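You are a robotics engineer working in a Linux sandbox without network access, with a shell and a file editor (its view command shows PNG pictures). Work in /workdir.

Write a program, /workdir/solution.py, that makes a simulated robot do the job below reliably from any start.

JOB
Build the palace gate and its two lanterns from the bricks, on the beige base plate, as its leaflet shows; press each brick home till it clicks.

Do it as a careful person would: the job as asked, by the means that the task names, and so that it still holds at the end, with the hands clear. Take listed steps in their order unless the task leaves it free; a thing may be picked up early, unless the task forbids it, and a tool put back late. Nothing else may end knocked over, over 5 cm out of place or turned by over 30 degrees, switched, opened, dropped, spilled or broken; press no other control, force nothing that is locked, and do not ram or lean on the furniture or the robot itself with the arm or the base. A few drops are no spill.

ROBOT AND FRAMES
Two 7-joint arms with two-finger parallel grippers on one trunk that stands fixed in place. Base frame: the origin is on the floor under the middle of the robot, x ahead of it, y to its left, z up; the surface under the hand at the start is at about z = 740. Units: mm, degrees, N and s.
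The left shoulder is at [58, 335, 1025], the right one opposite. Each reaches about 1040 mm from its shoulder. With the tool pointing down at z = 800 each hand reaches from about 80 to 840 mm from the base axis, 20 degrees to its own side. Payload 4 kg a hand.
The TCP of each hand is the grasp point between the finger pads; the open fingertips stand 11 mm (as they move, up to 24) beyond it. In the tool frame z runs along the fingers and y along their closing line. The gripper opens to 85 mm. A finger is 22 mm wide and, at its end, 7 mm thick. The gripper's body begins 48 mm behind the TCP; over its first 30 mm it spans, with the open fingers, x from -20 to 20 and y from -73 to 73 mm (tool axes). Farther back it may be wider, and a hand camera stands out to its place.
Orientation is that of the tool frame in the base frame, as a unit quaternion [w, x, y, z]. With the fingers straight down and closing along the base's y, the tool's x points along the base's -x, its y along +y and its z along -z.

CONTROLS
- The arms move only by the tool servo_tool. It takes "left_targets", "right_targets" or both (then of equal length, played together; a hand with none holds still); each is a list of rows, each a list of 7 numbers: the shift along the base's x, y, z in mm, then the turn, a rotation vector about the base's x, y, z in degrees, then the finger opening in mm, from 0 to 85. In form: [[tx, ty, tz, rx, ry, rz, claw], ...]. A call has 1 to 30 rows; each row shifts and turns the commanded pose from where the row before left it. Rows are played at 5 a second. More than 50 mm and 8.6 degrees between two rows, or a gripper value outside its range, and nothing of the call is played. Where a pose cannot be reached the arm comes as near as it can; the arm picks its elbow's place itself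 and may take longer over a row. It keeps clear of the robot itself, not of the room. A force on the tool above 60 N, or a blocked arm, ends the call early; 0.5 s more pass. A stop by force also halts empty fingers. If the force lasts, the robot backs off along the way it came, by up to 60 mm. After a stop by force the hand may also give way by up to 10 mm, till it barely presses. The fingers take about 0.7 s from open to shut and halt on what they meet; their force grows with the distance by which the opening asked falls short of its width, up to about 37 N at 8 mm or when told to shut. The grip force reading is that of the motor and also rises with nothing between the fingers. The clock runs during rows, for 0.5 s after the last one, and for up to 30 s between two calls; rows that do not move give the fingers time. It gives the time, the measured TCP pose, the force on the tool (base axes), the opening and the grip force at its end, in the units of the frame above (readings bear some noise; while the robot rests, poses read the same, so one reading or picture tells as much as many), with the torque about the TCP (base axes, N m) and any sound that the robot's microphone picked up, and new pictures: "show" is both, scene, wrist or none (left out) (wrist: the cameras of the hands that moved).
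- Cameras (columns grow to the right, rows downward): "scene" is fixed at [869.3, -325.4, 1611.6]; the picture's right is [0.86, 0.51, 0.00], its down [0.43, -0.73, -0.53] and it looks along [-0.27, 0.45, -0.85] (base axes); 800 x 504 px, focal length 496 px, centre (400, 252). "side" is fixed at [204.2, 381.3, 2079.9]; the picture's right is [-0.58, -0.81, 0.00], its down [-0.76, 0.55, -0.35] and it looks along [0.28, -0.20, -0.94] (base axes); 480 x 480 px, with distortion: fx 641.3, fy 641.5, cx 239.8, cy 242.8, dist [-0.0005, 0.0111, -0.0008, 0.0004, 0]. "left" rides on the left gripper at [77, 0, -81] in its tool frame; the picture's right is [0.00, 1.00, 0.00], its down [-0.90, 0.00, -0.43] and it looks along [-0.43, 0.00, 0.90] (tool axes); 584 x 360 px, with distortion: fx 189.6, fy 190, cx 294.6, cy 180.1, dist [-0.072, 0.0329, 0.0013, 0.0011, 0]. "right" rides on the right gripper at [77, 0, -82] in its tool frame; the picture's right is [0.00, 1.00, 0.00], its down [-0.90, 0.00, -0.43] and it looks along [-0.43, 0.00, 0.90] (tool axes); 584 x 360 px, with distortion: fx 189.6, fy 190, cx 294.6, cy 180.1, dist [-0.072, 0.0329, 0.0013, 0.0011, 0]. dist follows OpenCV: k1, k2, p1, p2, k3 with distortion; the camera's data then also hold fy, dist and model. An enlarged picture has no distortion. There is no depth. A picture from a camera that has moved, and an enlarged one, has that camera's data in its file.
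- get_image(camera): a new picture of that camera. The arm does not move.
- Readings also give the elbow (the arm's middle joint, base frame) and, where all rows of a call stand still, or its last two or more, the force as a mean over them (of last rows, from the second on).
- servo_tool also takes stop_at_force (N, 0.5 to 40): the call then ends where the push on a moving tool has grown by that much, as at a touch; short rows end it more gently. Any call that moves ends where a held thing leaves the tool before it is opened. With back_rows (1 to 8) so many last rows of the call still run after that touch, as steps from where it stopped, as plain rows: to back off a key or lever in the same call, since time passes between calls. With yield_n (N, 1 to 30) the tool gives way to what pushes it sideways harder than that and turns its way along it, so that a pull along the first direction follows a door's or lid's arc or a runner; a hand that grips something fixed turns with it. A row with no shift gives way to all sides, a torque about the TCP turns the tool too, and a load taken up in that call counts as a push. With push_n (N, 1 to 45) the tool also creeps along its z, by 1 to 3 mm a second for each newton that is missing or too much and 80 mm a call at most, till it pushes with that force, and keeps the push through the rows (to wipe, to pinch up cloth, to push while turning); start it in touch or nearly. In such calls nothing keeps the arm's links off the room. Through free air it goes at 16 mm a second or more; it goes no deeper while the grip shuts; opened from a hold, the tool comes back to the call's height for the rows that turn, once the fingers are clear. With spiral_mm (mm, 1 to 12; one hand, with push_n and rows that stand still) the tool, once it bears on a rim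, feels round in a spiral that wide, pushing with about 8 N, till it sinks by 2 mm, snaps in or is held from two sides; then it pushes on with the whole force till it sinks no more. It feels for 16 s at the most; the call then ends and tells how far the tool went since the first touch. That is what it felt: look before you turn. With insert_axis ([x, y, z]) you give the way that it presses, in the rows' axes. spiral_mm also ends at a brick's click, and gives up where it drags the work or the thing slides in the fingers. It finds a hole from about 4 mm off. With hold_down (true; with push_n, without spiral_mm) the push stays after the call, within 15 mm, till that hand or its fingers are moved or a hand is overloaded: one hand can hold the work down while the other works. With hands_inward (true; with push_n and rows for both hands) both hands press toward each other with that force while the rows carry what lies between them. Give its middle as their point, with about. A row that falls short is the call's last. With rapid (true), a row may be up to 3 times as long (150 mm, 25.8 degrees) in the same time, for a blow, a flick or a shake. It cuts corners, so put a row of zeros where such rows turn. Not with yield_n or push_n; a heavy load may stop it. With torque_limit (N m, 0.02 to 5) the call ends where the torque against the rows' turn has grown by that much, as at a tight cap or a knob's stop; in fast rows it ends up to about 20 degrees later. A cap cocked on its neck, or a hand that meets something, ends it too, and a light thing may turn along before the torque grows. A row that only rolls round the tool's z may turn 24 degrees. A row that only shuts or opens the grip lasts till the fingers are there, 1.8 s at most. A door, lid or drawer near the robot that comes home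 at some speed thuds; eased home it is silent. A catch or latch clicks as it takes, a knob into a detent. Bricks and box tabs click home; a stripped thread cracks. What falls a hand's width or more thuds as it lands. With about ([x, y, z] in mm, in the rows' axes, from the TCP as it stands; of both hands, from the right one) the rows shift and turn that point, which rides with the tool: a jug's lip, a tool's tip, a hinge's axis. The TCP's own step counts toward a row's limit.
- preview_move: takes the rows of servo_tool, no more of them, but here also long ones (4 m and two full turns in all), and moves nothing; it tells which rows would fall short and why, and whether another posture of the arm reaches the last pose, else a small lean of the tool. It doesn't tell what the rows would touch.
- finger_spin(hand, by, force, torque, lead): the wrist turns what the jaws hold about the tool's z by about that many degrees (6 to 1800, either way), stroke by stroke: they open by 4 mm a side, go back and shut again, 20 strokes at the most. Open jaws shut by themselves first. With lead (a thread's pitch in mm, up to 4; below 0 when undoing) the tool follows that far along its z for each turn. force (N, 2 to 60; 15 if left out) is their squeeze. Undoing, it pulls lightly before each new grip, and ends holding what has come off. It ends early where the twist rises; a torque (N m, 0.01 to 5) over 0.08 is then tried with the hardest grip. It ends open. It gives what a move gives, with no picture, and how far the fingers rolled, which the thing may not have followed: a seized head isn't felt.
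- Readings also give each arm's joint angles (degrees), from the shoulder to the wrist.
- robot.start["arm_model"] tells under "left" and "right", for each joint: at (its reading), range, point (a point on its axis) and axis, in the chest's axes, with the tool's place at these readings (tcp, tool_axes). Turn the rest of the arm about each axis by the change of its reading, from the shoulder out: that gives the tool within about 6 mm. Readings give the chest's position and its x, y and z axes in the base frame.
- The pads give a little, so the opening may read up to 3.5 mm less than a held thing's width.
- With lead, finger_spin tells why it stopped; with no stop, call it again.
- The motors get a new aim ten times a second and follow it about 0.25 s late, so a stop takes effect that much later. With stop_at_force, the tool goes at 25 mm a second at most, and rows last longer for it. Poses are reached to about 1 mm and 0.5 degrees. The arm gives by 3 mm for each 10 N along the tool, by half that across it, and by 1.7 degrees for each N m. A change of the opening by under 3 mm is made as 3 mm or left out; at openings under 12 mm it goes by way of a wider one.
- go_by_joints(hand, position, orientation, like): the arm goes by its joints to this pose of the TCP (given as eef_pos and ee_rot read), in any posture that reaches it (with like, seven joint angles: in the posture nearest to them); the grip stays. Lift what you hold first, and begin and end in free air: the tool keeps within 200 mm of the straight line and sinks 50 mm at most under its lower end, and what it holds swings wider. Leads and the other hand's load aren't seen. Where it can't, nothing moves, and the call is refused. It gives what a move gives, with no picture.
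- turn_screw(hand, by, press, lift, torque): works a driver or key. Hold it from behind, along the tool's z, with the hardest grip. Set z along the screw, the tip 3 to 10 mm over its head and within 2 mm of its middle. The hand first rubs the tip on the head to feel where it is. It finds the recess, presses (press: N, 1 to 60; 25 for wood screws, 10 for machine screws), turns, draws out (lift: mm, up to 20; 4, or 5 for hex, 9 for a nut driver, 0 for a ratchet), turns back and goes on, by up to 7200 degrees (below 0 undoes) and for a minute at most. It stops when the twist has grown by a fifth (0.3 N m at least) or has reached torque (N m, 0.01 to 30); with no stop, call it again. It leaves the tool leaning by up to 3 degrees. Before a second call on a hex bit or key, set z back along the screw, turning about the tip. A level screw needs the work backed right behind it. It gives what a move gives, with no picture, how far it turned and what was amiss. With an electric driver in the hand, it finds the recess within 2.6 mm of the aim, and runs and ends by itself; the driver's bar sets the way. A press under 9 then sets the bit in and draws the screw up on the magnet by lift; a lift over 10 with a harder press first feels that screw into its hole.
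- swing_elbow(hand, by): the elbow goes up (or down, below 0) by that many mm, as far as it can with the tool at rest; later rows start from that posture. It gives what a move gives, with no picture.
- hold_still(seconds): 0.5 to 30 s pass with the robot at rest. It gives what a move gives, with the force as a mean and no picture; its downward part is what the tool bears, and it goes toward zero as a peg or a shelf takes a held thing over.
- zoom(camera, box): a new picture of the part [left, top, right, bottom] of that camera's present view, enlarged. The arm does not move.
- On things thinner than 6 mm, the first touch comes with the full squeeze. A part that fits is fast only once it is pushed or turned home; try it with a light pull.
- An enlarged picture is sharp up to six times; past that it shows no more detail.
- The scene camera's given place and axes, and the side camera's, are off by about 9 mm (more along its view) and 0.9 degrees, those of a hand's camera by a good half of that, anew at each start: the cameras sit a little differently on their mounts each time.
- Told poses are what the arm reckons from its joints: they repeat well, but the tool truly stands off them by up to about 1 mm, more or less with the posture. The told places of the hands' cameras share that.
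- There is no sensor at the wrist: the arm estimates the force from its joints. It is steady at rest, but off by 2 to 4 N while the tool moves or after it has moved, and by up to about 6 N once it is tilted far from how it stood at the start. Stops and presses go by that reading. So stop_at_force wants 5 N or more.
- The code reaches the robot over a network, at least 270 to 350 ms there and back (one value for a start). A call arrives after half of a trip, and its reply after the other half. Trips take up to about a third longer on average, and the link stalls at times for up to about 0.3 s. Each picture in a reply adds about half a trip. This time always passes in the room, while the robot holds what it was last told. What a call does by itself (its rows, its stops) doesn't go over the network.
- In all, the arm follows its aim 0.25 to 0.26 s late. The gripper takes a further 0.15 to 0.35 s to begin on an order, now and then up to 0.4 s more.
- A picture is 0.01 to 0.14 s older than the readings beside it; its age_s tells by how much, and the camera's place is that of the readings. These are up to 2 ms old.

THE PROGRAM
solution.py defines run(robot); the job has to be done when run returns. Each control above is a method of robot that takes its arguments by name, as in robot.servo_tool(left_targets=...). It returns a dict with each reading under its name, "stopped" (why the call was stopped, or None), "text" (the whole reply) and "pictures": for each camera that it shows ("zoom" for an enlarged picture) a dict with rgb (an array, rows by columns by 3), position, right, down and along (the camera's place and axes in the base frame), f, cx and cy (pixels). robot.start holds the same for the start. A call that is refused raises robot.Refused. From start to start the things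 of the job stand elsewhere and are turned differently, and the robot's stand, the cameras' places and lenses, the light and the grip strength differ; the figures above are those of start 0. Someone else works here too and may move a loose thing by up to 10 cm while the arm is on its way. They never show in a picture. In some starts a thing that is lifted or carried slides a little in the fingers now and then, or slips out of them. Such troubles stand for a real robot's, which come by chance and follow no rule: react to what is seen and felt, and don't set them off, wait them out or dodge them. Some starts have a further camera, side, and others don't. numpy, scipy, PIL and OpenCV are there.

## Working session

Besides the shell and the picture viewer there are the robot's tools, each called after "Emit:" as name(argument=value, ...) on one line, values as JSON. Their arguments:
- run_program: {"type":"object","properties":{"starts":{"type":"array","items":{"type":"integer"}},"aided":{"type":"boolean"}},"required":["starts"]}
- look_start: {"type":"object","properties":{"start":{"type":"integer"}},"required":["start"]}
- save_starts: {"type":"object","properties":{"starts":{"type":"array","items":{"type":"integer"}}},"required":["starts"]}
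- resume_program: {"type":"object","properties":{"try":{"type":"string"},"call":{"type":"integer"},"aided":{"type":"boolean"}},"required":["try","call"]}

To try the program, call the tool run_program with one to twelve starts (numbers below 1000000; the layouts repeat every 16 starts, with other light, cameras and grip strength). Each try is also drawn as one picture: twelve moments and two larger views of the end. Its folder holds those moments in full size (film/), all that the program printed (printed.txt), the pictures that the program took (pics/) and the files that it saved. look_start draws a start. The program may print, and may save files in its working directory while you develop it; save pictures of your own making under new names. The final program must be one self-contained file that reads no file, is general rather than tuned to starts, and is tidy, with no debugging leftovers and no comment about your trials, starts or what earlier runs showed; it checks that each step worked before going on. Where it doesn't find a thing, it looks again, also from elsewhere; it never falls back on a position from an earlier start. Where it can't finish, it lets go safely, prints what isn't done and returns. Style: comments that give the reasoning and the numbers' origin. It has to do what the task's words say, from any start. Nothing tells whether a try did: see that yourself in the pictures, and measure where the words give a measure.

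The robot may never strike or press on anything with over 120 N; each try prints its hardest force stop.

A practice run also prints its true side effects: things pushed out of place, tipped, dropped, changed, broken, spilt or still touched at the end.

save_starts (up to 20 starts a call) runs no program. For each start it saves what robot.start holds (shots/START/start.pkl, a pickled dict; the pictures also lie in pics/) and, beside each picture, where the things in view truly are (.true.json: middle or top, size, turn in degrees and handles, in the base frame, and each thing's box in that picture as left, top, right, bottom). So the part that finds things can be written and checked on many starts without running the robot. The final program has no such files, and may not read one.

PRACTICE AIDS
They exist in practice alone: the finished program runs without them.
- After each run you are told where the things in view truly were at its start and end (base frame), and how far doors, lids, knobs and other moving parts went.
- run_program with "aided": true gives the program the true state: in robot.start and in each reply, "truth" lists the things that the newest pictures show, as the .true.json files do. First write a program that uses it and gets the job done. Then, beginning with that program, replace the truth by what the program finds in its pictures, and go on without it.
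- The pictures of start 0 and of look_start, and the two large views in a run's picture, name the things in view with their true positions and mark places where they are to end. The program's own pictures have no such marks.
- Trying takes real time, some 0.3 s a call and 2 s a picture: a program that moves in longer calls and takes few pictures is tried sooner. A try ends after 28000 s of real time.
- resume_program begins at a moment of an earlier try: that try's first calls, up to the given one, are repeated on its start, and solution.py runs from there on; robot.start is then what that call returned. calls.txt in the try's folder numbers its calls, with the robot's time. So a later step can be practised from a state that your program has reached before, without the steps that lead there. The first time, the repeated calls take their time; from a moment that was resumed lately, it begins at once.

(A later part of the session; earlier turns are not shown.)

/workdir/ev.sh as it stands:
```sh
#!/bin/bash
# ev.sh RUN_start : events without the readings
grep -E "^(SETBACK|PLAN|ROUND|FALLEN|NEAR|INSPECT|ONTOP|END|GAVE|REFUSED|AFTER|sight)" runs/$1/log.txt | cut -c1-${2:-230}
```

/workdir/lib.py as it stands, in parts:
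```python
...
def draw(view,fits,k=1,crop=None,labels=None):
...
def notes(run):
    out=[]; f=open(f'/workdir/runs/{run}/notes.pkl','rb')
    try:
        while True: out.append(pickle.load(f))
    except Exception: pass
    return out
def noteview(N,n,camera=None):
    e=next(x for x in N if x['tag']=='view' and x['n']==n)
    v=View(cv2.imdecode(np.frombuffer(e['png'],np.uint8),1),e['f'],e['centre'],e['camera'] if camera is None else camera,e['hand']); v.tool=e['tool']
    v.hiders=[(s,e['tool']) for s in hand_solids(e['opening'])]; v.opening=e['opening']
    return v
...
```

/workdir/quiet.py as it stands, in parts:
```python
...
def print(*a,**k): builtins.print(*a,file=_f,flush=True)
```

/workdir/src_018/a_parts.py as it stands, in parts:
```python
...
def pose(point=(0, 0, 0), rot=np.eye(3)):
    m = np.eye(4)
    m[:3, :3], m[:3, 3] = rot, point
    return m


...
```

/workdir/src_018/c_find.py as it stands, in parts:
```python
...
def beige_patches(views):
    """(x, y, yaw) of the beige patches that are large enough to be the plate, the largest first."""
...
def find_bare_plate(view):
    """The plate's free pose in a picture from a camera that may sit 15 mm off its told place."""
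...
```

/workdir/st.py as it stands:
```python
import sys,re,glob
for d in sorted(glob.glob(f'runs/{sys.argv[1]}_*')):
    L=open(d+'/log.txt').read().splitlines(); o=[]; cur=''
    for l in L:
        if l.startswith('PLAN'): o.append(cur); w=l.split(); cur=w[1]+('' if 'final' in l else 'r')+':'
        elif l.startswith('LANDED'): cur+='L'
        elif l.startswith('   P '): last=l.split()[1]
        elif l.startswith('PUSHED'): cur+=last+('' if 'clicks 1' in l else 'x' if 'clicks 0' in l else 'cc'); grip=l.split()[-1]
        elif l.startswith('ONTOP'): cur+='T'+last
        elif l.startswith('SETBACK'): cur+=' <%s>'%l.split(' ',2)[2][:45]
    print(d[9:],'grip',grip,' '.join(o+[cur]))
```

Emit:
run_program(starts=[104,105,106,107,108,109,110,111,96,98,99,101])

```text
start 104: the program ran to its end; ended at 938 s after 532 calls; force stops 0; side effects: none; picture: runs/018_start104/film.png
truly, at the start (base frame, mm): beige base plate middle [590.0, 141.0, 745.0], turned -173.0 degrees; grey two-by-three brick middle [382.0, 90.0, 752.0], turned -9.0 degrees; grey two-by-three brick middle [562.0, 518.0, 752.0], turned -109.0 degrees; red two-by-two brick middle [527.0, 30.0, 752.0], turned -115.0 degrees; red two-by-two brick middle [577.0, -82.0, 752.0], turned -60.0 degrees; teal two-by-six brick middle [639.0, 475.0, 752.0], turned 95.0 degrees; black two-by-three sloped brick middle [561.0, -258.0, 752.0], turned -71.0 degrees; yellow two-by-two brick middle [587.0, -155.0, 752.0], turned -92.0 degrees; black two-by-three sloped brick middle [460.0, 259.0, 752.0], turned -134.0 degrees; red two-by-two brick middle [568.0, 282.0, 752.0], turned 76.0 degrees; red two-by-two brick middle [474.0, -52.0, 752.0], turned -65.0 degrees; teal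 two-by-four brick middle [531.0, 429.0, 752.0], turned -91.0 degrees; black two-by-three sloped brick middle [740.0, 359.0, 752.0], turned 49.0 degrees; black two-by-three sloped brick middle [716.0, 435.0, 752.0], turned -64.0 degrees; yellow round brick middle [725.0, 193.0, 752.0], turned 100.0 degrees; white round brick middle [488.0, 337.0, 752.0], turned -101.0 degrees
truly, at the end (base frame, mm): beige base plate middle [591.0, 142.0, 745.0], turned -172.0 degrees; grey two-by-three brick middle [635.0, 116.0, 758.0], turned 8.0 degrees; grey two-by-three brick middle [556.0, 105.0, 758.0], turned -172.0 degrees; red two-by-two brick middle [580.0, 109.0, 835.0], turned -172.0 degrees; red two-by-two brick middle [628.0, 115.0, 777.0], turned -82.0 degrees; teal two-by-six brick middle [596.0, 111.0, 797.0], turned 8.0 degrees; black two-by-three sloped brick middle [572.0, 108.0, 873.0], turned -172.0 degrees; yellow two-by-two brick middle [596.0, 111.0, 816.0], turned -82.0 degrees; black two-by-three sloped brick middle [556.0, 105.0, 816.0], turned -172.0 degrees; red two-by-two brick middle [612.0, 113.0, 835.0], turned 8.0 degrees; red two-by-two brick middle [564.0, 106.0, 777.0], turned -82.0 degrees; teal two-by-four brick middle [596.0, 111.0, 854.0], turned -172.0 degrees; black two-by-three sloped brick middle [636.0, 117.0, 816.0], turned 8.0 degrees; black two-by-three sloped brick middle [620.0, 114.0, 873.0], turned 8.0 degrees; yellow round brick middle [596.0, 111.0, 893.0], turned 8.0 degrees; white round brick middle [521.0, 181.0, 758.0], turned -82.0 degrees
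20 of 20 bricks are home.

start 105: the program ran to its end; ended at 1063 s after 573 calls; force stops 0; side effects: none; picture: runs/018_start105/film.png
truly, at the start (base frame, mm): beige base plate middle [595.0, 90.0, 745.0], turned 0.0 degrees; grey two-by-three brick middle [597.0, -107.0, 752.0], turned -158.0 degrees; grey two-by-three brick middle [799.0, 258.0, 752.0], turned 111.0 degrees; red two-by-two brick middle [450.0, -119.0, 752.0], turned -86.0 degrees; red two-by-two brick middle [688.0, -152.0, 752.0], turned -94.0 degrees; teal two-by-six brick middle [694.0, 378.0, 752.0], turned 98.0 degrees; black two-by-three sloped brick middle [629.0, -30.0, 752.0], turned -176.0 degrees; yellow two-by-two brick middle [609.0, -284.0, 752.0], turned -87.0 degrees; black two-by-three sloped brick middle [443.0, 63.0, 752.0], turned -160.0 degrees; red two-by-two brick middle [453.0, 255.0, 752.0], turned 80.0 degrees; red two-by-two brick middle [616.0, -225.0, 752.0], turned -81.0 degrees; teal two-by-four brick middle [602.0, 358.0, 752.0], turned -92.0 degrees; black two-by-three sloped brick middle [509.0, -33.0, 752.0], turned 55.0 degrees; black two-by-three sloped brick middle [859.0, 416.0, 752.0], turned 88.0 degrees; yellow round brick middle [754.0, 72.0, 752.0], turned -141.0 degrees; white round brick middle [563.0, 455.0, 752.0], turned -46.0 degrees
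truly, at the end (base frame, mm): beige base plate middle [597.0, 97.0, 745.0], turned 2.0 degrees; grey two-by-three brick middle [638.0, 67.0, 758.0], turned -178.0 degrees; grey two-by-three brick middle [558.0, 63.0, 758.0], turned -178.0 degrees; red two-by-two brick middle [566.0, 64.0, 777.0], turned 3.0 degrees; red two-by-two brick middle [614.0, 66.0, 835.0], turned -88.0 degrees; teal two-by-six brick middle [598.0, 65.0, 796.0], turned 2.0 degrees; black two-by-three sloped brick middle [622.0, 66.0, 873.0], turned 2.0 degrees; yellow two-by-two brick middle [598.0, 65.0, 816.0], turned 2.0 degrees; black two-by-three sloped brick middle [558.0, 63.0, 816.0], turned -178.0 degrees; red two-by-two brick middle [630.0, 66.0, 777.0], turned 92.0 degrees; red two-by-two brick middle [582.0, 64.0, 835.0], turned -88.0 degrees; teal two-by-four brick middle [598.0, 65.0, 854.0], turned -178.0 degrees; black two-by-three sloped brick middle [638.0, 67.0, 816.0], turned 2.0 degrees; black two-by-three sloped brick middle [574.0, 64.0, 873.0], turned -178.0 degrees; yellow round brick middle [598.0, 65.0, 893.0], turned -88.0 degrees; white round brick middle [531.0, 142.0, 758.0], turned 92.0 degrees
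20 of 20 bricks are home.

start 106: the program ran to its end; ended at 1063 s after 605 calls; force stops 0; side effects: none; picture: runs/018_start106/film.png
truly, at the start (base frame, mm): beige base plate middle [588.0, -9.0, 745.0], turned -59.0 degrees; grey two-by-three brick middle [505.0, -388.0, 752.0], turned -154.0 degrees; grey two-by-three brick middle [516.0, 144.0, 752.0], turned 95.0 degrees; red two-by-two brick middle [357.0, -103.0, 752.0], turned -72.0 degrees; red two-by-two brick middle [568.0, -186.0, 752.0], turned -93.0 degrees; teal two-by-six brick middle [556.0, 414.0, 752.0], turned 110.0 degrees; black two-by-three sloped brick middle [427.0, -108.0, 752.0], turned 25.0 degrees; yellow two-by-two brick middle [514.0, -290.0, 752.0], turned -105.0 degrees; black two-by-three sloped brick middle [386.0, -17.0, 752.0], turned 119.0 degrees; red two-by-two brick middle [371.0, 273.0, 752.0], turned 97.0 degrees; red two-by-two brick middle [396.0, -296.0, 752.0], turned -102.0 degrees; teal two-by-four brick middle [459.0, 254.0, 752.0], turned -106.0 degrees; black two-by-three sloped brick middle [382.0, 340.0, 752.0], turned -172.0 degrees; black two-by-three sloped brick middle [643.0, 324.0, 752.0], turned -82.0 degrees; yellow round brick middle [636.0, -151.0, 752.0], turned 112.0 degrees; white round brick middle [378.0, 177.0, 752.0], turned 164.0 degrees
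truly, at the end (base frame, mm): beige base plate middle [589.0, 0.0, 745.0], turned -58.0 degrees; grey two-by-three brick middle [541.0, 16.0, 758.0], turned -58.0 degrees; grey two-by-three brick middle [584.0, -51.0, 758.0], turned 122.0 degrees; red two-by-two brick middle [545.0, 10.0, 777.0], turned -148.0 degrees; red two-by-two brick middle [579.0, -44.0, 777.0], turned -58.0 degrees; teal two-by-six brick middle [562.0, -17.0, 797.0], turned 122.0 degrees; black two-by-three sloped brick middle [583.0, -51.0, 816.0], turned -58.0 degrees; yellow two-by-two brick middle [562.0, -17.0, 816.0], turned -58.0 degrees; black two-by-three sloped brick middle [541.0, 16.0, 816.0], turned 122.0 degrees; red two-by-two brick middle [554.0, -4.0, 835.0], turned 32.0 degrees; red two-by-two brick middle [571.0, -31.0, 835.0], turned -58.0 degrees; teal two-by-four brick middle [562.0, -17.0, 854.0], turned -58.0 degrees; black two-by-three sloped brick middle [549.0, 3.0, 873.0], turned 122.0 degrees; black two-by-three sloped brick middle [575.0, -38.0, 873.0], turned -58.0 degrees; yellow round brick middle [562.0, -17.0, 893.0], turned 122.0 degrees; white round brick middle [596.0, 79.0, 758.0], turned -148.0 degrees
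20 of 20 bricks are home.

start 107: the program ran to its end; ended at 1132 s after 646 calls; force stops 0; side effects: none; picture: runs/018_start107/film.png
truly, at the start (base frame, mm): beige base plate middle [639.0, -78.0, 745.0], turned -90.0 degrees; grey two-by-three brick middle [435.0, 84.0, 752.0], turned 85.0 degrees; grey two-by-three brick middle [752.0, 483.0, 752.0], turned -64.0 degrees; red two-by-two brick middle [487.0, 4.0, 752.0], turned -93.0 degrees; red two-by-two brick middle [509.0, -111.0, 752.0], turned -77.0 degrees; teal two-by-six brick middle [677.0, 387.0, 752.0], turned 79.0 degrees; black two-by-three sloped brick middle [358.0, -55.0, 752.0], turned 138.0 degrees; yellow two-by-two brick middle [586.0, -200.0, 752.0], turned -76.0 degrees; black two-by-three sloped brick middle [708.0, 281.0, 752.0], turned 130.0 degrees; red two-by-two brick middle [357.0, 329.0, 752.0], turned 75.0 degrees; red two-by-two brick middle [400.0, -119.0, 752.0], turned -104.0 degrees; teal two-by-four brick middle [474.0, 404.0, 752.0], turned -106.0 degrees; black two-by-three sloped brick middle [352.0, 118.0, 752.0], turned 121.0 degrees; black two-by-three sloped brick middle [419.0, 157.0, 752.0], turned 93.0 degrees; yellow round brick middle [326.0, -131.0, 752.0], turned 129.0 degrees; white round brick middle [596.0, 401.0, 752.0], turned 51.0 degrees
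truly, at the end (base frame, mm): beige base plate middle [633.0, -77.0, 745.0], turned -89.0 degrees; grey two-by-three brick middle [665.0, -37.0, 758.0], turned 91.0 degrees; grey two-by-three brick middle [666.0, -117.0, 758.0], turned 91.0 degrees; red two-by-two brick middle [665.0, -45.0, 777.0], turned -89.0 degrees; red two-by-two brick middle [666.0, -109.0, 777.0], turned -89.0 degrees; teal two-by-six brick middle [665.0, -77.0, 797.0], turned 91.0 degrees; black two-by-three sloped brick middle [666.0, -117.0, 816.0], turned -89.0 degrees; yellow two-by-two brick middle [665.0, -77.0, 816.0], turned -89.0 degrees; black two-by-three sloped brick middle [665.0, -101.0, 873.0], turned -89.0 degrees; red two-by-two brick middle [665.0, -93.0, 835.0], turned 91.0 degrees; red two-by-two brick middle [665.0, -61.0, 835.0], turned -89.0 degrees; teal two-by-four brick middle [665.0, -77.0, 854.0], turned 91.0 degrees; black two-by-three sloped brick middle [664.0, -53.0, 873.0], turned 91.0 degrees; black two-by-three sloped brick middle [664.0, -37.0, 816.0], turned 91.0 degrees; yellow round brick middle [665.0, -77.0, 893.0], turned -179.0 degrees; white round brick middle [586.0, -142.0, 758.0], turned 1.0 degrees
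20 of 20 bricks are home.

start 108: the program ran to its end; ended at 1058 s after 599 calls; force stops 0; side effects: none; picture: runs/018_start108/film.png
truly, at the start (base frame, mm): beige base plate middle [674.0, 26.0, 745.0], turned -95.0 degrees; grey two-by-three brick middle [549.0, 118.0, 752.0], turned -115.0 degrees; grey two-by-three brick middle [806.0, 390.0, 752.0], turned -94.0 degrees; red two-by-two brick middle [473.0, -188.0, 752.0], turned -76.0 degrees; red two-by-two brick middle [483.0, -122.0, 752.0], turned -111.0 degrees; teal two-by-six brick middle [639.0, 400.0, 752.0], turned 102.0 degrees; black two-by-three sloped brick middle [670.0, -241.0, 752.0], turned -98.0 degrees; yellow two-by-two brick middle [562.0, -146.0, 752.0], turned -102.0 degrees; black two-by-three sloped brick middle [521.0, 46.0, 752.0], turned -10.0 degrees; red two-by-two brick middle [467.0, 289.0, 752.0], turned 61.0 degrees; red two-by-two brick middle [566.0, -309.0, 752.0], turned -120.0 degrees; teal two-by-four brick middle [566.0, 309.0, 752.0], turned -88.0 degrees; black two-by-three sloped brick middle [469.0, -57.0, 752.0], turned 164.0 degrees; black two-by-three sloped brick middle [420.0, 102.0, 752.0], turned 95.0 degrees; yellow round brick middle [504.0, -281.0, 752.0], turned -55.0 degrees; white round brick middle [588.0, 223.0, 752.0], turned -98.0 degrees
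truly, at the end (base frame, mm): beige base plate middle [677.0, 27.0, 745.0], turned -95.0 degrees; grey two-by-three brick middle [641.0, -10.0, 758.0], turned -95.0 degrees; grey two-by-three brick middle [649.0, 70.0, 758.0], turned -95.0 degrees; red two-by-two brick middle [643.0, 14.0, 835.0], turned -96.0 degrees; red two-by-two brick middle [642.0, -2.0, 777.0], turned -95.0 degrees; teal two-by-six brick middle [645.0, 30.0, 797.0], turned 85.0 degrees; black two-by-three sloped brick middle [647.0, 54.0, 873.0], turned 85.0 degrees; yellow two-by-two brick middle [645.0, 30.0, 816.0], turned -95.0 degrees; black two-by-three sloped brick middle [641.0, -10.0, 816.0], turned -95.0 degrees; red two-by-two brick middle [648.0, 62.0, 777.0], turned 85.0 degrees; red two-by-two brick middle [646.0, 46.0, 835.0], turned -95.0 degrees; teal two-by-four brick middle [645.0, 30.0, 854.0], turned -95.0 degrees; black two-by-three sloped brick middle [643.0, 6.0, 873.0], turned -95.0 degrees; black two-by-three sloped brick middle [649.0, 70.0, 816.0], turned 85.0 degrees; yellow round brick middle [645.0, 30.0, 893.0], turned -95.0 degrees; white round brick middle [731.0, 86.0, 758.0], turned 175.0 degrees
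20 of 20 bricks are home.

start 109: the program ran to its end; ended at 908 s after 542 calls; force stops 0; side effects: none; picture: runs/018_start109/film.png
truly, at the start (base frame, mm): beige base plate middle [559.0, 65.0, 745.0], turned -62.0 degrees; grey two-by-three brick middle [506.0, -148.0, 752.0], turned -70.0 degrees; grey two-by-three brick middle [786.0, 404.0, 752.0], turned -58.0 degrees; red two-by-two brick middle [422.0, -90.0, 752.0], turned -105.0 degrees; red two-by-two brick middle [544.0, -86.0, 752.0], turned -79.0 degrees; teal two-by-six brick middle [644.0, 456.0, 752.0], turned 87.0 degrees; black two-by-three sloped brick middle [736.0, -80.0, 752.0], turned 124.0 degrees; yellow two-by-two brick middle [654.0, -96.0, 752.0], turned -76.0 degrees; black two-by-three sloped brick middle [702.0, 206.0, 752.0], turned 97.0 degrees; red two-by-two brick middle [494.0, 307.0, 752.0], turned 98.0 degrees; red two-by-two brick middle [639.0, -153.0, 752.0], turned -107.0 degrees; teal two-by-four brick middle [464.0, 392.0, 752.0], turned -112.0 degrees; black two-by-three sloped brick middle [388.0, 182.0, 752.0], turned 17.0 degrees; black two-by-three sloped brick middle [443.0, 248.0, 752.0], turned -18.0 degrees; yellow round brick middle [717.0, 73.0, 752.0], turned 114.0 degrees; white round brick middle [516.0, 215.0, 752.0], turned -119.0 degrees
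truly, at the end (base frame, mm): beige base plate middle [560.0, 67.0, 745.0], turned -65.0 degrees; grey two-by-three brick middle [548.0, 17.0, 758.0], turned -65.0 degrees; grey two-by-three brick middle [514.0, 89.0, 758.0], turned -65.0 degrees; red two-by-two brick middle [517.0, 82.0, 777.0], turned -65.0 degrees; red two-by-two brick middle [545.0, 24.0, 777.0], turned -65.0 degrees; teal two-by-six brick middle [531.0, 53.0, 797.0], turned 115.0 degrees; black two-by-three sloped brick middle [521.0, 75.0, 873.0], turned 115.0 degrees; yellow two-by-two brick middle [531.0, 53.0, 816.0], turned -65.0 degrees; black two-by-three sloped brick middle [514.0, 89.0, 816.0], turned 115.0 degrees; red two-by-two brick middle [538.0, 39.0, 835.0], turned 25.0 degrees; red two-by-two brick middle [524.0, 68.0, 835.0], turned -65.0 degrees; teal two-by-four brick middle [531.0, 53.0, 854.0], turned -65.0 degrees; black two-by-three sloped brick middle [541.0, 32.0, 873.0], turned -65.0 degrees; black two-by-three sloped brick middle [548.0, 17.0, 816.0], turned -65.0 degrees; yellow round brick middle [531.0, 53.0, 893.0], turned 25.0 degrees; white round brick middle [630.0, 30.0, 758.0], turned -65.0 degrees
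20 of 20 bricks are home.

start 110: the program ran to its end; ended at 987 s after 551 calls; force stops 0; side effects: none; picture: runs/018_start110/film.png
truly, at the start (base frame, mm): beige base plate middle [524.0, 148.0, 745.0], turned 0.0 degrees; grey two-by-three brick middle [618.0, -182.0, 752.0], turned 0.0 degrees; grey two-by-three brick middle [619.0, 470.0, 752.0], turned -66.0 degrees; red two-by-two brick middle [505.0, -22.0, 752.0], turned -102.0 degrees; red two-by-two brick middle [529.0, -87.0, 752.0], turned -106.0 degrees; teal two-by-six brick middle [697.0, 421.0, 752.0], turned 77.0 degrees; black two-by-three sloped brick middle [435.0, 19.0, 752.0], turned 68.0 degrees; yellow two-by-two brick middle [395.0, -76.0, 752.0], turned -120.0 degrees; black two-by-three sloped brick middle [338.0, 32.0, 752.0], turned 148.0 degrees; red two-by-two brick middle [444.0, 385.0, 752.0], turned 53.0 degrees; red two-by-two brick middle [498.0, -207.0, 752.0], turned -87.0 degrees; teal two-by-four brick middle [464.0, 304.0, 752.0], turned -71.0 degrees; black two-by-three sloped brick middle [513.0, 464.0, 752.0], turned 159.0 degrees; black two-by-three sloped brick middle [350.0, 245.0, 752.0], turned 137.0 degrees; yellow round brick middle [549.0, -335.0, 752.0], turned 94.0 degrees; white round brick middle [420.0, 483.0, 752.0], turned 126.0 degrees
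truly, at the end (base frame, mm): beige base plate middle [524.0, 146.0, 745.0], turned -1.0 degrees; grey two-by-three brick middle [563.0, 113.0, 758.0], turned -1.0 degrees; grey two-by-three brick middle [483.0, 115.0, 758.0], turned 179.0 degrees; red two-by-two brick middle [555.0, 113.0, 777.0], turned -91.0 degrees; red two-by-two brick middle [491.0, 114.0, 777.0], turned -91.0 degrees; teal two-by-six brick middle [523.0, 114.0, 797.0], turned -1.0 degrees; black two-by-three sloped brick middle [563.0, 113.0, 816.0], turned -1.0 degrees; yellow two-by-two brick middle [523.0, 114.0, 816.0], turned -91.0 degrees; black two-by-three sloped brick middle [483.0, 115.0, 816.0], turned 179.0 degrees; red two-by-two brick middle [539.0, 113.0, 835.0], turned -1.0 degrees; red two-by-two brick middle [507.0, 114.0, 835.0], turned -1.0 degrees; teal two-by-four brick middle [523.0, 114.0, 854.0], turned -1.0 degrees; black two-by-three sloped brick middle [499.0, 114.0, 873.0], turned 179.0 degrees; black two-by-three sloped brick middle [547.0, 113.0, 873.0], turned -1.0 degrees; yellow round brick middle [524.0, 114.0, 893.0], turned 89.0 degrees; white round brick middle [461.0, 195.0, 758.0], turned 89.0 degrees
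20 of 20 bricks are home.

start 111: the program ran to its end; ended at 1028 s after 561 calls; force stops 0; side effects: none; picture: runs/018_start111/film.png
truly, at the start (base frame, mm): beige base plate middle [547.0, 4.0, 745.0], turned -138.0 degrees; grey two-by-three brick middle [554.0, -375.0, 752.0], turned -59.0 degrees; grey two-by-three brick middle [627.0, 313.0, 752.0], turned 88.0 degrees; red two-by-two brick middle [476.0, -147.0, 752.0], turned -94.0 degrees; red two-by-two brick middle [568.0, -157.0, 752.0], turned -75.0 degrees; teal two-by-six brick middle [623.0, 417.0, 752.0], turned 67.0 degrees; black two-by-three sloped brick middle [760.0, 11.0, 752.0], turned 150.0 degrees; yellow two-by-two brick middle [613.0, -211.0, 752.0], turned -89.0 degrees; black two-by-three sloped brick middle [712.0, 374.0, 752.0], turned 129.0 degrees; red two-by-two brick middle [635.0, 179.0, 752.0], turned 64.0 degrees; red two-by-two brick middle [606.0, -290.0, 752.0], turned -77.0 degrees; teal two-by-four brick middle [550.0, 291.0, 752.0], turned -85.0 degrees; black two-by-three sloped brick middle [765.0, 122.0, 752.0], turned 60.0 degrees; black two-by-three sloped brick middle [496.0, 162.0, 752.0], turned 115.0 degrees; yellow round brick middle [464.0, -296.0, 752.0], turned -110.0 degrees; white round brick middle [509.0, 394.0, 752.0], turned -69.0 degrees
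truly, at the end (base frame, mm): beige base plate middle [548.0, 7.0, 745.0], turned -140.0 degrees; grey two-by-three brick middle [538.0, -43.0, 758.0], turned 40.0 degrees; grey two-by-three brick middle [599.0, 8.0, 758.0], turned 40.0 degrees; red two-by-two brick middle [544.0, -38.0, 777.0], turned -50.0 degrees; red two-by-two brick middle [593.0, 3.0, 777.0], turned -50.0 degrees; teal two-by-six brick middle [568.0, -18.0, 797.0], turned 40.0 degrees; black two-by-three sloped brick middle [587.0, -2.0, 873.0], turned 40.0 degrees; yellow two-by-two brick middle [568.0, -18.0, 816.0], turned -50.0 degrees; black two-by-three sloped brick middle [538.0, -43.0, 816.0], turned -140.0 degrees; red two-by-two brick middle [581.0, -7.0, 835.0], turned 40.0 degrees; red two-by-two brick middle [556.0, -28.0, 835.0], turned -50.0 degrees; teal two-by-four brick middle [568.0, -17.0, 854.0], turned -140.0 degrees; black two-by-three sloped brick middle [550.0, -33.0, 874.0], turned -140.0 degrees; black two-by-three sloped brick middle [599.0, 8.0, 816.0], turned 40.0 degrees; yellow round brick middle [568.0, -17.0, 893.0], turned -50.0 degrees; white round brick middle [566.0, 85.0, 758.0], turned -140.0 degrees
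20 of 20 bricks are home.

start 96: the program ran to its end; ended at 1025 s after 591 calls; force stops 0; side effects: none; picture: runs/018_start96/film.png
truly, at the start (base frame, mm): beige base plate middle [576.0, 76.0, 745.0], turned 169.0 degrees; grey two-by-three brick middle [501.0, -57.0, 752.0], turned 68.0 degrees; grey two-by-three brick middle [749.0, 281.0, 752.0], turned 160.0 degrees; red two-by-two brick middle [428.0, -36.0, 752.0], turned -76.0 degrees; red two-by-two brick middle [604.0, -92.0, 752.0], turned -91.0 degrees; teal two-by-six brick middle [760.0, 439.0, 752.0], turned 83.0 degrees; black two-by-three sloped brick middle [768.0, 39.0, 752.0], turned -94.0 degrees; yellow two-by-two brick middle [662.0, -97.0, 752.0], turned -74.0 degrees; black two-by-three sloped brick middle [447.0, 40.0, 752.0], turned 78.0 degrees; red two-by-two brick middle [435.0, 297.0, 752.0], turned 77.0 degrees; red two-by-two brick middle [686.0, -240.0, 752.0], turned -106.0 degrees; teal two-by-four brick middle [513.0, 393.0, 752.0], turned -52.0 degrees; black two-by-three sloped brick middle [584.0, 410.0, 752.0], turned 98.0 degrees; black two-by-three sloped brick middle [678.0, 500.0, 752.0], turned 5.0 degrees; yellow round brick middle [643.0, -156.0, 752.0], turned -91.0 degrees; white round brick middle [517.0, 268.0, 752.0], turned 72.0 degrees
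truly, at the end (base frame, mm): beige base plate middle [576.0, 76.0, 745.0], turned 167.0 degrees; grey two-by-three brick middle [607.0, 36.0, 758.0], turned 167.0 degrees; grey two-by-three brick middle [529.0, 54.0, 758.0], turned 167.0 degrees; red two-by-two brick middle [537.0, 52.0, 777.0], turned -103.0 degrees; red two-by-two brick middle [599.0, 38.0, 777.0], turned -103.0 degrees; teal two-by-six brick middle [568.0, 45.0, 796.0], turned 167.0 degrees; black two-by-three sloped brick middle [592.0, 40.0, 874.0], turned -13.0 degrees; yellow two-by-two brick middle [568.0, 45.0, 816.0], turned -13.0 degrees; black two-by-three sloped brick middle [607.0, 36.0, 816.0], turned -13.0 degrees; red two-by-two brick middle [584.0, 42.0, 835.0], turned 77.0 degrees; red two-by-two brick middle [553.0, 49.0, 835.0], turned -103.0 degrees; teal two-by-four brick middle [568.0, 45.0, 854.0], turned -13.0 degrees; black two-by-three sloped brick middle [529.0, 54.0, 816.0], turned 167.0 degrees; black two-by-three sloped brick middle [545.0, 51.0, 873.0], turned 167.0 degrees; yellow round brick middle [568.0, 45.0, 893.0], turned -103.0 degrees; white round brick middle [649.0, 108.0, 758.0], turned 77.0 degrees
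20 of 20 bricks are home.

start 98: the program ran to its end; ended at 996 s after 563 calls; force stops 0; side effects: none; picture: runs/018_start98/film.png
truly, at the start (base frame, mm): beige base plate middle [605.0, 16.0, 745.0], turned 79.0 degrees; grey two-by-three brick middle [461.0, -56.0, 752.0], turned 158.0 degrees; grey two-by-three brick middle [438.0, 336.0, 752.0], turned 41.0 degrees; red two-by-two brick middle [546.0, -145.0, 752.0], turned -108.0 degrees; red two-by-two brick middle [651.0, -117.0, 752.0], turned -127.0 degrees; teal two-by-six brick middle [751.0, 252.0, 752.0], turned 96.0 degrees; black two-by-three sloped brick middle [499.0, -311.0, 752.0], turned -138.0 degrees; yellow two-by-two brick middle [667.0, -252.0, 752.0], turned -116.0 degrees; black two-by-three sloped brick middle [449.0, 87.0, 752.0], turned 150.0 degrees; red two-by-two brick middle [456.0, 237.0, 752.0], turned 95.0 degrees; red two-by-two brick middle [438.0, -156.0, 752.0], turned -67.0 degrees; teal two-by-four brick middle [561.0, 262.0, 752.0], turned -124.0 degrees; black two-by-three sloped brick middle [525.0, 181.0, 752.0], turned -30.0 degrees; black two-by-three sloped brick middle [708.0, 155.0, 752.0], turned 43.0 degrees; yellow round brick middle [773.0, -83.0, 752.0], turned 1.0 degrees; white round brick middle [736.0, 410.0, 752.0], turned -65.0 degrees
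truly, at the end (base frame, mm): beige base plate middle [607.0, 16.0, 745.0], turned 80.0 degrees; grey two-by-three brick middle [569.0, -18.0, 758.0], turned 80.0 degrees; grey two-by-three brick middle [582.0, 61.0, 758.0], turned 80.0 degrees; red two-by-two brick middle [570.0, -10.0, 777.0], turned -100.0 degrees; red two-by-two brick middle [572.0, 6.0, 835.0], turned -100.0 degrees; teal two-by-six brick middle [575.0, 22.0, 797.0], turned 80.0 degrees; black two-by-three sloped brick middle [579.0, 45.0, 873.0], turned 80.0 degrees; yellow two-by-two brick middle [575.0, 22.0, 816.0], turned -100.0 degrees; black two-by-three sloped brick middle [582.0, 61.0, 816.0], turned 80.0 degrees; red two-by-two brick middle [578.0, 37.0, 835.0], turned 80.0 degrees; red two-by-two brick middle [580.0, 53.0, 777.0], turned -10.0 degrees; teal two-by-four brick middle [575.0, 22.0, 854.0], turned -100.0 degrees; black two-by-three sloped brick middle [569.0, -18.0, 816.0], turned -100.0 degrees; black two-by-three sloped brick middle [571.0, -2.0, 873.0], turned -100.0 degrees; yellow round brick middle [575.0, 22.0, 893.0], turned 80.0 degrees; white round brick middle [643.0, -55.0, 758.0], turned -10.0 degrees
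20 of 20 bricks are home.

start 99: the program ran to its end; ended at 319 s after 167 calls; force stops 0; side effects: none; picture: runs/018_start99/film.png
truly, at the start (base frame, mm): beige base plate middle [527.0, 78.0, 745.0], turned 103.0 degrees; grey two-by-three brick middle [479.0, -53.0, 752.0], turned 176.0 degrees; grey two-by-three brick middle [782.0, 397.0, 752.0], turned -129.0 degrees; red two-by-two brick middle [412.0, -73.0, 752.0], turned -85.0 degrees; red two-by-two brick middle [557.0, -138.0, 752.0], turned -96.0 degrees; teal two-by-six brick middle [521.0, 416.0, 752.0], turned 74.0 degrees; black two-by-three sloped brick middle [659.0, -78.0, 752.0], turned -178.0 degrees; yellow two-by-two brick middle [461.0, -160.0, 752.0], turned -110.0 degrees; black two-by-three sloped brick middle [444.0, 356.0, 752.0], turned 98.0 degrees; red two-by-two brick middle [389.0, 255.0, 752.0], turned 72.0 degrees; red two-by-two brick middle [590.0, -200.0, 752.0], turned -89.0 degrees; teal two-by-four brick middle [466.0, 280.0, 752.0], turned -77.0 degrees; black two-by-three sloped brick middle [400.0, 162.0, 752.0], turned -64.0 degrees; black two-by-three sloped brick middle [677.0, 298.0, 752.0], turned -93.0 degrees; yellow round brick middle [667.0, 75.0, 752.0], turned -96.0 degrees; white round brick middle [317.0, 352.0, 752.0], turned -30.0 degrees
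truly, at the end (base frame, mm): beige base plate middle [528.0, 78.0, 745.0], turned 103.0 degrees; grey two-by-three brick middle [505.0, 32.0, 758.0], turned -77.0 degrees; grey two-by-three brick middle [808.0, 420.0, 764.0], turned -125.0 degrees; red two-by-two brick middle [412.0, -73.0, 752.0], turned -85.0 degrees; red two-by-two brick middle [557.0, -138.0, 752.0], turned -96.0 degrees; teal two-by-six brick middle [521.0, 416.0, 752.0], turned 74.0 degrees; black two-by-three sloped brick middle [659.0, -78.0, 752.0], turned -178.0 degrees; yellow two-by-two brick middle [461.0, -160.0, 752.0], turned -110.0 degrees; black two-by-three sloped brick middle [444.0, 356.0, 752.0], turned 98.0 degrees; red two-by-two brick middle [389.0, 255.0, 752.0], turned 72.0 degrees; red two-by-two brick middle [590.0, -200.0, 752.0], turned -89.0 degrees; teal two-by-four brick middle [466.0, 280.0, 752.0], turned -77.0 degrees; black two-by-three sloped brick middle [400.0, 162.0, 752.0], turned -64.0 degrees; black two-by-three sloped brick middle [677.0, 298.0, 752.0], turned -93.0 degrees; yellow round brick middle [667.0, 75.0, 752.0], turned -96.0 degrees; white round brick middle [317.0, 352.0, 752.0], turned -30.0 degrees
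Not finished: there is no way to bring a grey 2x3 to its place. Still to do: grey 2x3, red 2x2, red 2x2, teal 2x6, yellow 2x2, black slope, black slope, red 2x2, red 2x2, teal 2x4, black slope, black slope, yellow round, white round, white round, orange 2x2, orange 2x2, black cap, black cap.
1 of 20 bricks are home.

start 101: the program crashed; ended at 317 s after 149 calls; force stops 0; side effects: none; picture: runs/018_start101/film.png
truly, at the start (base frame, mm): beige base plate middle [636.0, 105.0, 745.0], turned 71.0 degrees; grey two-by-three brick middle [430.0, -135.0, 752.0], turned -120.0 degrees; grey two-by-three brick middle [560.0, 369.0, 752.0], turned -141.0 degrees; red two-by-two brick middle [591.0, -36.0, 752.0], turned -113.0 degrees; red two-by-two brick middle [672.0, -50.0, 752.0], turned -86.0 degrees; teal two-by-six brick middle [696.0, 446.0, 752.0], turned 108.0 degrees; black two-by-three sloped brick middle [508.0, -54.0, 752.0], turned -105.0 degrees; yellow two-by-two brick middle [699.0, -158.0, 752.0], turned -53.0 degrees; black two-by-three sloped brick middle [436.0, 319.0, 752.0], turned 3.0 degrees; red two-by-two brick middle [487.0, 257.0, 752.0], turned 69.0 degrees; red two-by-two brick middle [497.0, -118.0, 752.0], turned -107.0 degrees; teal two-by-four brick middle [627.0, 365.0, 752.0], turned -88.0 degrees; black two-by-three sloped brick middle [791.0, 90.0, 752.0], turned -155.0 degrees; black two-by-three sloped brick middle [769.0, 421.0, 752.0], turned -8.0 degrees; yellow round brick middle [506.0, 13.0, 752.0], turned 129.0 degrees; white round brick middle [738.0, 272.0, 752.0], turned -44.0 degrees
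truly, at the end (base frame, mm): beige base plate middle [636.0, 105.0, 745.0], turned 71.0 degrees; grey two-by-three brick middle [430.0, -135.0, 752.0], turned -120.0 degrees; grey two-by-three brick middle [560.0, 369.0, 752.0], turned -141.0 degrees; red two-by-two brick middle [591.0, -36.0, 752.0], turned -113.0 degrees; red two-by-two brick middle [672.0, -50.0, 752.0], turned -86.0 degrees; teal two-by-six brick middle [696.0, 446.0, 752.0], turned 108.0 degrees; black two-by-three sloped brick middle [508.0, -54.0, 752.0], turned -105.0 degrees; yellow two-by-two brick middle [699.0, -158.0, 752.0], turned -53.0 degrees; black two-by-three sloped brick middle [436.0, 319.0, 752.0], turned 3.0 degrees; red two-by-two brick middle [487.0, 257.0, 752.0], turned 69.0 degrees; red two-by-two brick middle [497.0, -118.0, 752.0], turned -107.0 degrees; teal two-by-four brick middle [627.0, 365.0, 752.0], turned -88.0 degrees; black two-by-three sloped brick middle [791.0, 90.0, 752.0], turned -155.0 degrees; black two-by-three sloped brick middle [769.0, 421.0, 752.0], turned -8.0 degrees; yellow round brick middle [506.0, 13.0, 752.0], turned 129.0 degrees; white round brick middle [738.0, 272.0, 752.0], turned -44.0 degrees
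Not finished: the plate could not be measured. Still to do: grey 2x3, grey 2x3, red 2x2, red 2x2, teal 2x6, yellow 2x2, black slope, black slope, red 2x2, red 2x2, teal 2x4, black slope, black slope, yellow round, white round, white round, orange 2x2, orange 2x2, black cap, black cap.
0 of 20 bricks are home.
Traceback (most recent call last):
  File "solution.py", line 2180, in run
    log("END", job.scene.built, "clicks", [(h.clicks, h.pops) for h in job.scene.hands], "plate moved", job.scene.plate[:3, 3] - job.origin)  #DBG
                                                                                                        ~~~~~~~~~~~~~~~~~~~~~~~^~~~~~~~~~~~
TypeError: unsupported operand type(s) for -: 'float' and 'NoneType'
```

```bash
cd /workdir; python3 st.py 018; ./ev.sh 018_start99 200 | tail -22; grep -v "^    [lrv]" runs/018_start101/log.txt | cut -c1-200 | head -40
```

```text
ROUND plate 0.55 0.56 [528.02  77.36] found [] missing []
SETBACK 1 there is no way to bring a grey 2x3 to its place
ROUND plate 0.55 0.56 [528.09  77.45] found [] missing []
SETBACK 1 there is no way to bring a grey 2x3 to its place
ROUND plate 0.55 0.56 [528.11  77.38] found [] missing []
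SETBACK 1 there is no way to bring a grey 2x3 to its place
ROUND plate 0.55 0.56 [528.12  77.37] found [] missing []
SETBACK 1 there is no way to bring a grey 2x3 to its place
ROUND plate 0.55 0.56 [528.1   77.34] found [] missing []
SETBACK 1 there is no way to bring a grey 2x3 to its place
ROUND plate 0.55 0.56 [528.06  77.42] found [] missing []
SETBACK 1 there is no way to bring a grey 2x3 to its place
ROUND plate 0.55 0.56 [528.1   77.34] found [] missing []
SETBACK 1 there is no way to bring a grey 2x3 to its place
ROUND plate 0.55 0.56 [528.06  77.33] found [] missing []
SETBACK 1 there is no way to bring a grey 2x3 to its place
ROUND plate 0.55 0.56 [528.07  77.32] found [] missing []
SETBACK 1 there is no way to bring a grey 2x3 to its place
ROUND plate 0.55 0.56 [528.12  77.38] found [] missing []
SETBACK 1 there is no way to bring a grey 2x3 to its place
GAVE UP 1 there is no way to bring a grey 2x3 to its place
END 1 clicks [(1, 0), (0, 0)] plate moved [ 1.67 -0.86  0.  ]
travel left [[590.0, 137.0, 1000.0]]
travel left [[590.0, 377.0, 1000.0]]
travel right [[590.0, -277.0, 1000.0]]
travel right [[590.0, -37.0, 1000.0]]
travel left [[420.0, 330.0, 1010.0]]
travel right [[617.0, 66.0, 890.0]]
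travel right [[633.0, 53.0, 865.0]]
travel right [[644.0, 23.0, 890.0]]
travel right [[615.0, 57.0, 915.0]]
travel right [[634.0, 27.0, 915.0]]
SETBACK 0 the plate could not be measured
travel left [[500.0, 137.0, 1000.0]]
travel left [[500.0, 377.0, 1000.0]]
travel right [[500.0, -277.0, 1000.0]]
travel right [[500.0, -37.0, 1000.0]]
travel left [[420.0, 330.0, 1010.0]]
travel right [[605.0, 81.0, 890.0]]
travel right [[624.0, 65.0, 865.0]]
travel right [[640.0, 31.0, 890.0]]
mount right [-1.11  5.16 -2.02] [-0.08  0.21 -0.17] [637.15 103.74] 70.87 [0.93, 0.94, 0.93, 0.92]
travel right [[587.0, -175.0, 950.0], [420.0, -330.0, 1010.0]]
travel left [[603.0, 244.0, 950.0], [709.0, 117.0, 890.0]]
travel left [[706.0, 146.0, 865.0]]
travel left [[727.0, 186.0, 890.0]]
travel left [[705.0, 127.0, 915.0]]
travel left [[718.0, 175.0, 915.0]]
SETBACK 0 the plate could not be measured
travel left [[660.0, 137.0, 1000.0]]
travel left [[660.0, 377.0, 1000.0]]
travel right [[660.0, -277.0, 1000.0]]
travel right [[660.0, -37.0, 1000.0]]
travel left [[420.0, 330.0, 1010.0]]
travel right [[615.0, 68.0, 890.0]]
travel right [[631.0, 55.0, 865.0]]
travel right [[643.0, 26.0, 890.0]]
travel right [[613.0, 59.0, 915.0]]
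travel right [[632.0, 30.0, 915.0]]
mount right [-0.96  5.21 -1.86] [-0.06  0.2  -0.27] [637.06 103.61] 70.97 [0.9, 0.94, 0.97]
travel right [[582.0, -176.0, 962.0], [420.0, -330.0, 1010.0]]
travel left [[608.0, 285.0, 950.0], [733.0, 217.0, 890.0]]Traceback (most recent call last):
  File "/workdir/st.py", line 11, in <module>
    print(d[9:],'grip',grip,' '.join(o+[cur]))
                       ^^^^
NameError: name 'grip' is not defined
```

```bash
cd /workdir && sed -i "s/o=\[\]; cur=''/o=[]; cur=''; grip=''/" st.py && python3 st.py 018 | cut -c1-420; ./ev.sh 018_start99 200 | head -22 | tail -18; grep -E "^    view|^mount|^SETB" runs/018_start101/log.txt | tr '\n' ' ' | sed 's/    view//g' | cut -c1-700
```

```text
start101 grip   <the plate could not be measured> <the plate could not be measured> <the plate could not be measured>
start104 grip 28.10  0:L18 1:L18 2:L18 3:L18 4:L24 5:L18 6:L12 7:L12 8:L18 9:L12 10:L24 11:L12 12:L23 13:L12 14:L18 15:L18 16:L18 17: <the fingers did not close on the orange 2x2> 17:L12 18:L12 19:L12
start105 grip 43.10  0:L19 1:L19 2:L12 3:L12 4:L32 5:L12 6: <the black slope slipped out> 6:L32 7:L32 8:L19 9:L19 10:L25 11:L19 12r: <the black slope is not seen in the fingers> <the black slope slipped out> 12:L19 13:L25 14:L12cc 15:L19 16:L12 17:L12 18:L12 19:L12
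start106 grip 21.00  0:L18 1:L18xT18 2:L12 3:L18 4:L18xT30 5:L17xT12 6:L18xT12 7:L18xT12 8:L17 9:L12 10:L18xT36 11:L12 12:L12 13: <the yellow round slipped out> 13:L18 14:L12 15:L12 16:L12 17:L12 18:L12 19:L12
start107 grip 20.90  0:L18 1r: <the grey 2x3 is not seen in the fingers> 1: <the grey 2x3 is not where it was> 1:L18xT18 2:L18 3:L18 4:L18xT36 5:L12 6:L12 7:L12 8:L12 9r: 9:L12 10r: 10:L18xT30 11:L18 12r: 12:L18 13:L18 14:L12 15:L12 16:L12 17:L12 18:L12 19:L12
start108 grip 23.90  0:L17 1r: 1:L17 2:L12 3:L12 4:L21xT30 5:L12 6:L17 7:L17 8:L12 9:L12 10:L21 11:L17 12:L12 13:L12 14:L12 15:L12 16: <the right arm has no clear way> 16:L12 17:L12 18:L21xT18 19:L21xT42
start109 grip 39.20  0:L19 1:L19 2:L12 3:L19 4:L25 5:L12 6:L32xT12 7:L32 8:L19 9:L12 10:L25 11:L32 12:L12 13: <the yellow round is not where it was> 13:L19 14:L12 15:L19 16:L12 17:L12 18:L12 19: <the left arm has no clear way> 19: <the left arm has no clear way> 19:L12
start110 grip 40.10  0:L19 1:L19 2:L12 3:L25 4:L25 5:L19 6:L19 7:L25 8:L19 9: <the red 2x2 is not where it was> 9:L25 10:L32 11:L12 12:L25 13:L12 14:L12 15:L19 16:L12 17:L12 18:L12 19: <the black cap cannot be seated as it sits in > 19:L19
start111 grip 28.70  0:L18 1:L18 2:L12 3:L18 4:L25 5: <the yellow 2x2 is not where it was> 5:L12 6:L12 7:L18 8:L12 9:L18 10:L25 11:L12 12r: 12:L18 13:L25 14:L12 15:L12 16:L12 17:L12 18:L12 19:L18
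start96 grip 20.70  0:L18 1:L17xT18 2:L12 3:L12 4:L18xT24 5:L17 6:L12 7:L18 8:L12 9:L18 10:L18xT30 11r: 11:L12 12r: 12:L12 13:L12 14:L17 15:L12 16:L12 17:L12 18:L12 19:L12
start98 grip 34.80  0:L18 1:L18 2:L12 3:L18 4:L24 5:L12 6:L24 7:L12 8:L18 9:L24 10:L24 11:L12 12:L18 13:L12 14:L12 15:L12 16:L12 17: <the fingers did not close on the orange 2x2> 17r: 17:L12 18:L12 19:L30T42
start99 grip 44.40  0:L25 1r: <the grey 2x3 is not seen in the fingers> <the grey 2x3 slipped out> <there is no way to bring a grey 2x3 to its pl> <there is no way to bring a grey 2x3 to its pl> <there is no way to bring a grey 2x3 to its pl> <there is no way to bring a grey 2x3 to its pl> <there is no way to bring a grey 2x3 to its pl> <there is no way to bring a grey 2x3 to its pl> <there is no way to bring a grey 
sight grey 2x3 ('0.68', array([ 1. , -0.4,  0. ]), array([0.  , 0.  , 0.39]))
SETBACK 1 the grey 2x3 is not seen in the fingers
SETBACK 1 the grey 2x3 slipped out
ROUND plate 0.00 0.00 [526.98  78.35] found [] missing ['grey 2x3']
FALLEN grey 2x3 (array([808.35, 421.73, 763.71]), array([ 1., -0., -0.]), 0.5496208264399498, 41.72075272594951)
NEAR grey 2x3 [(array([808.36, 421.69, 763.87]), array([1., 0., 0.]), 0.5062745494442834, 21.40961327386683, True), (array([810.34, 429.74, 764.1 ]), array([ 0.94,  0.15, -0.32]), 0.6251177350908442, 
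SETBACK 1 there is no way to bring a grey 2x3 to its place
ROUND plate 0.55 0.56 [528.02  77.36] found [] missing []
SETBACK 1 there is no way to bring a grey 2x3 to its place
ROUND plate 0.55 0.56 [528.09  77.45] found [] missing []
SETBACK 1 there is no way to bring a grey 2x3 to its place
ROUND plate 0.55 0.56 [528.11  77.38] found [] missing []
SETBACK 1 there is no way to bring a grey 2x3 to its place
ROUND plate 0.55 0.56 [528.12  77.37] found [] missing []
SETBACK 1 there is no way to bring a grey 2x3 to its place
ROUND plate 0.55 0.56 [528.1   77.34] found [] missing []
SETBACK 1 there is no way to bring a grey 2x3 to its place
ROUND plate 0.55 0.56 [528.06  77.42] found [] missing []
 0  1  2  3  4  5  6  7  8  9  10 SETBACK 0 the plate could not be measured  11  12  13  14  15  16  17  18  19 mount right [-1.11  5.16 -2.02] [-0.08  0.21 -0.17] [637.15 103.74] 70.87 [0.93, 0.94, 0.93, 0.92]  20  21  22  23  24 SETBACK 0 the plate could not be measured  25  26  27  28  29  30  31  32  33  34  35 mount right [-0.96  5.21 -1.86] [-0.06  0.2  -0.27] [637.06 103.61] 70.97 [0.9, 0.94, 0.97]  36  37  38  39  40 SETBACK 0 the plate could not be measured 
```

```bash
cd /workdir && cat > /tmp/a.py <<'EOF'
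from lib import *
N=notes('018_start101'); ims=[]
for n in (6,7,8,9,10,20,21,22,23):
    v=noteview(N,n); P=beige_patches([v]); f=find_bare_plate(v)
    print(n,np.round(P,1),f and (f.match,f.pose[:3,3]))
    ims.append(draw(v,[f] if f else []))
cv2.imwrite('v/t.png',np.vstack([np.hstack(ims[i:i+3]) for i in range(0,9,3)]))
EOF
PYTHONPATH=. python3 /tmp/a.py
```

```text
Traceback (most recent call last):
  File "/tmp/a.py", line 1, in <module>
    from lib import *
  File "/workdir/lib.py", line 5, in <module>
    for _f in sorted(glob.glob('/workdir/src/[a-y]_*.py')): exec(compile(open(_f).read(),_f,'exec'))
                                                            ~~~~^^^^^^^^^^^^^^^^^^^^^^^^^^^^^^^^^^^^
  File "/workdir/src/a_parts.py", line 4, in <module>
    import cv2
ModuleNotFoundError: No module named 'cv2'
```

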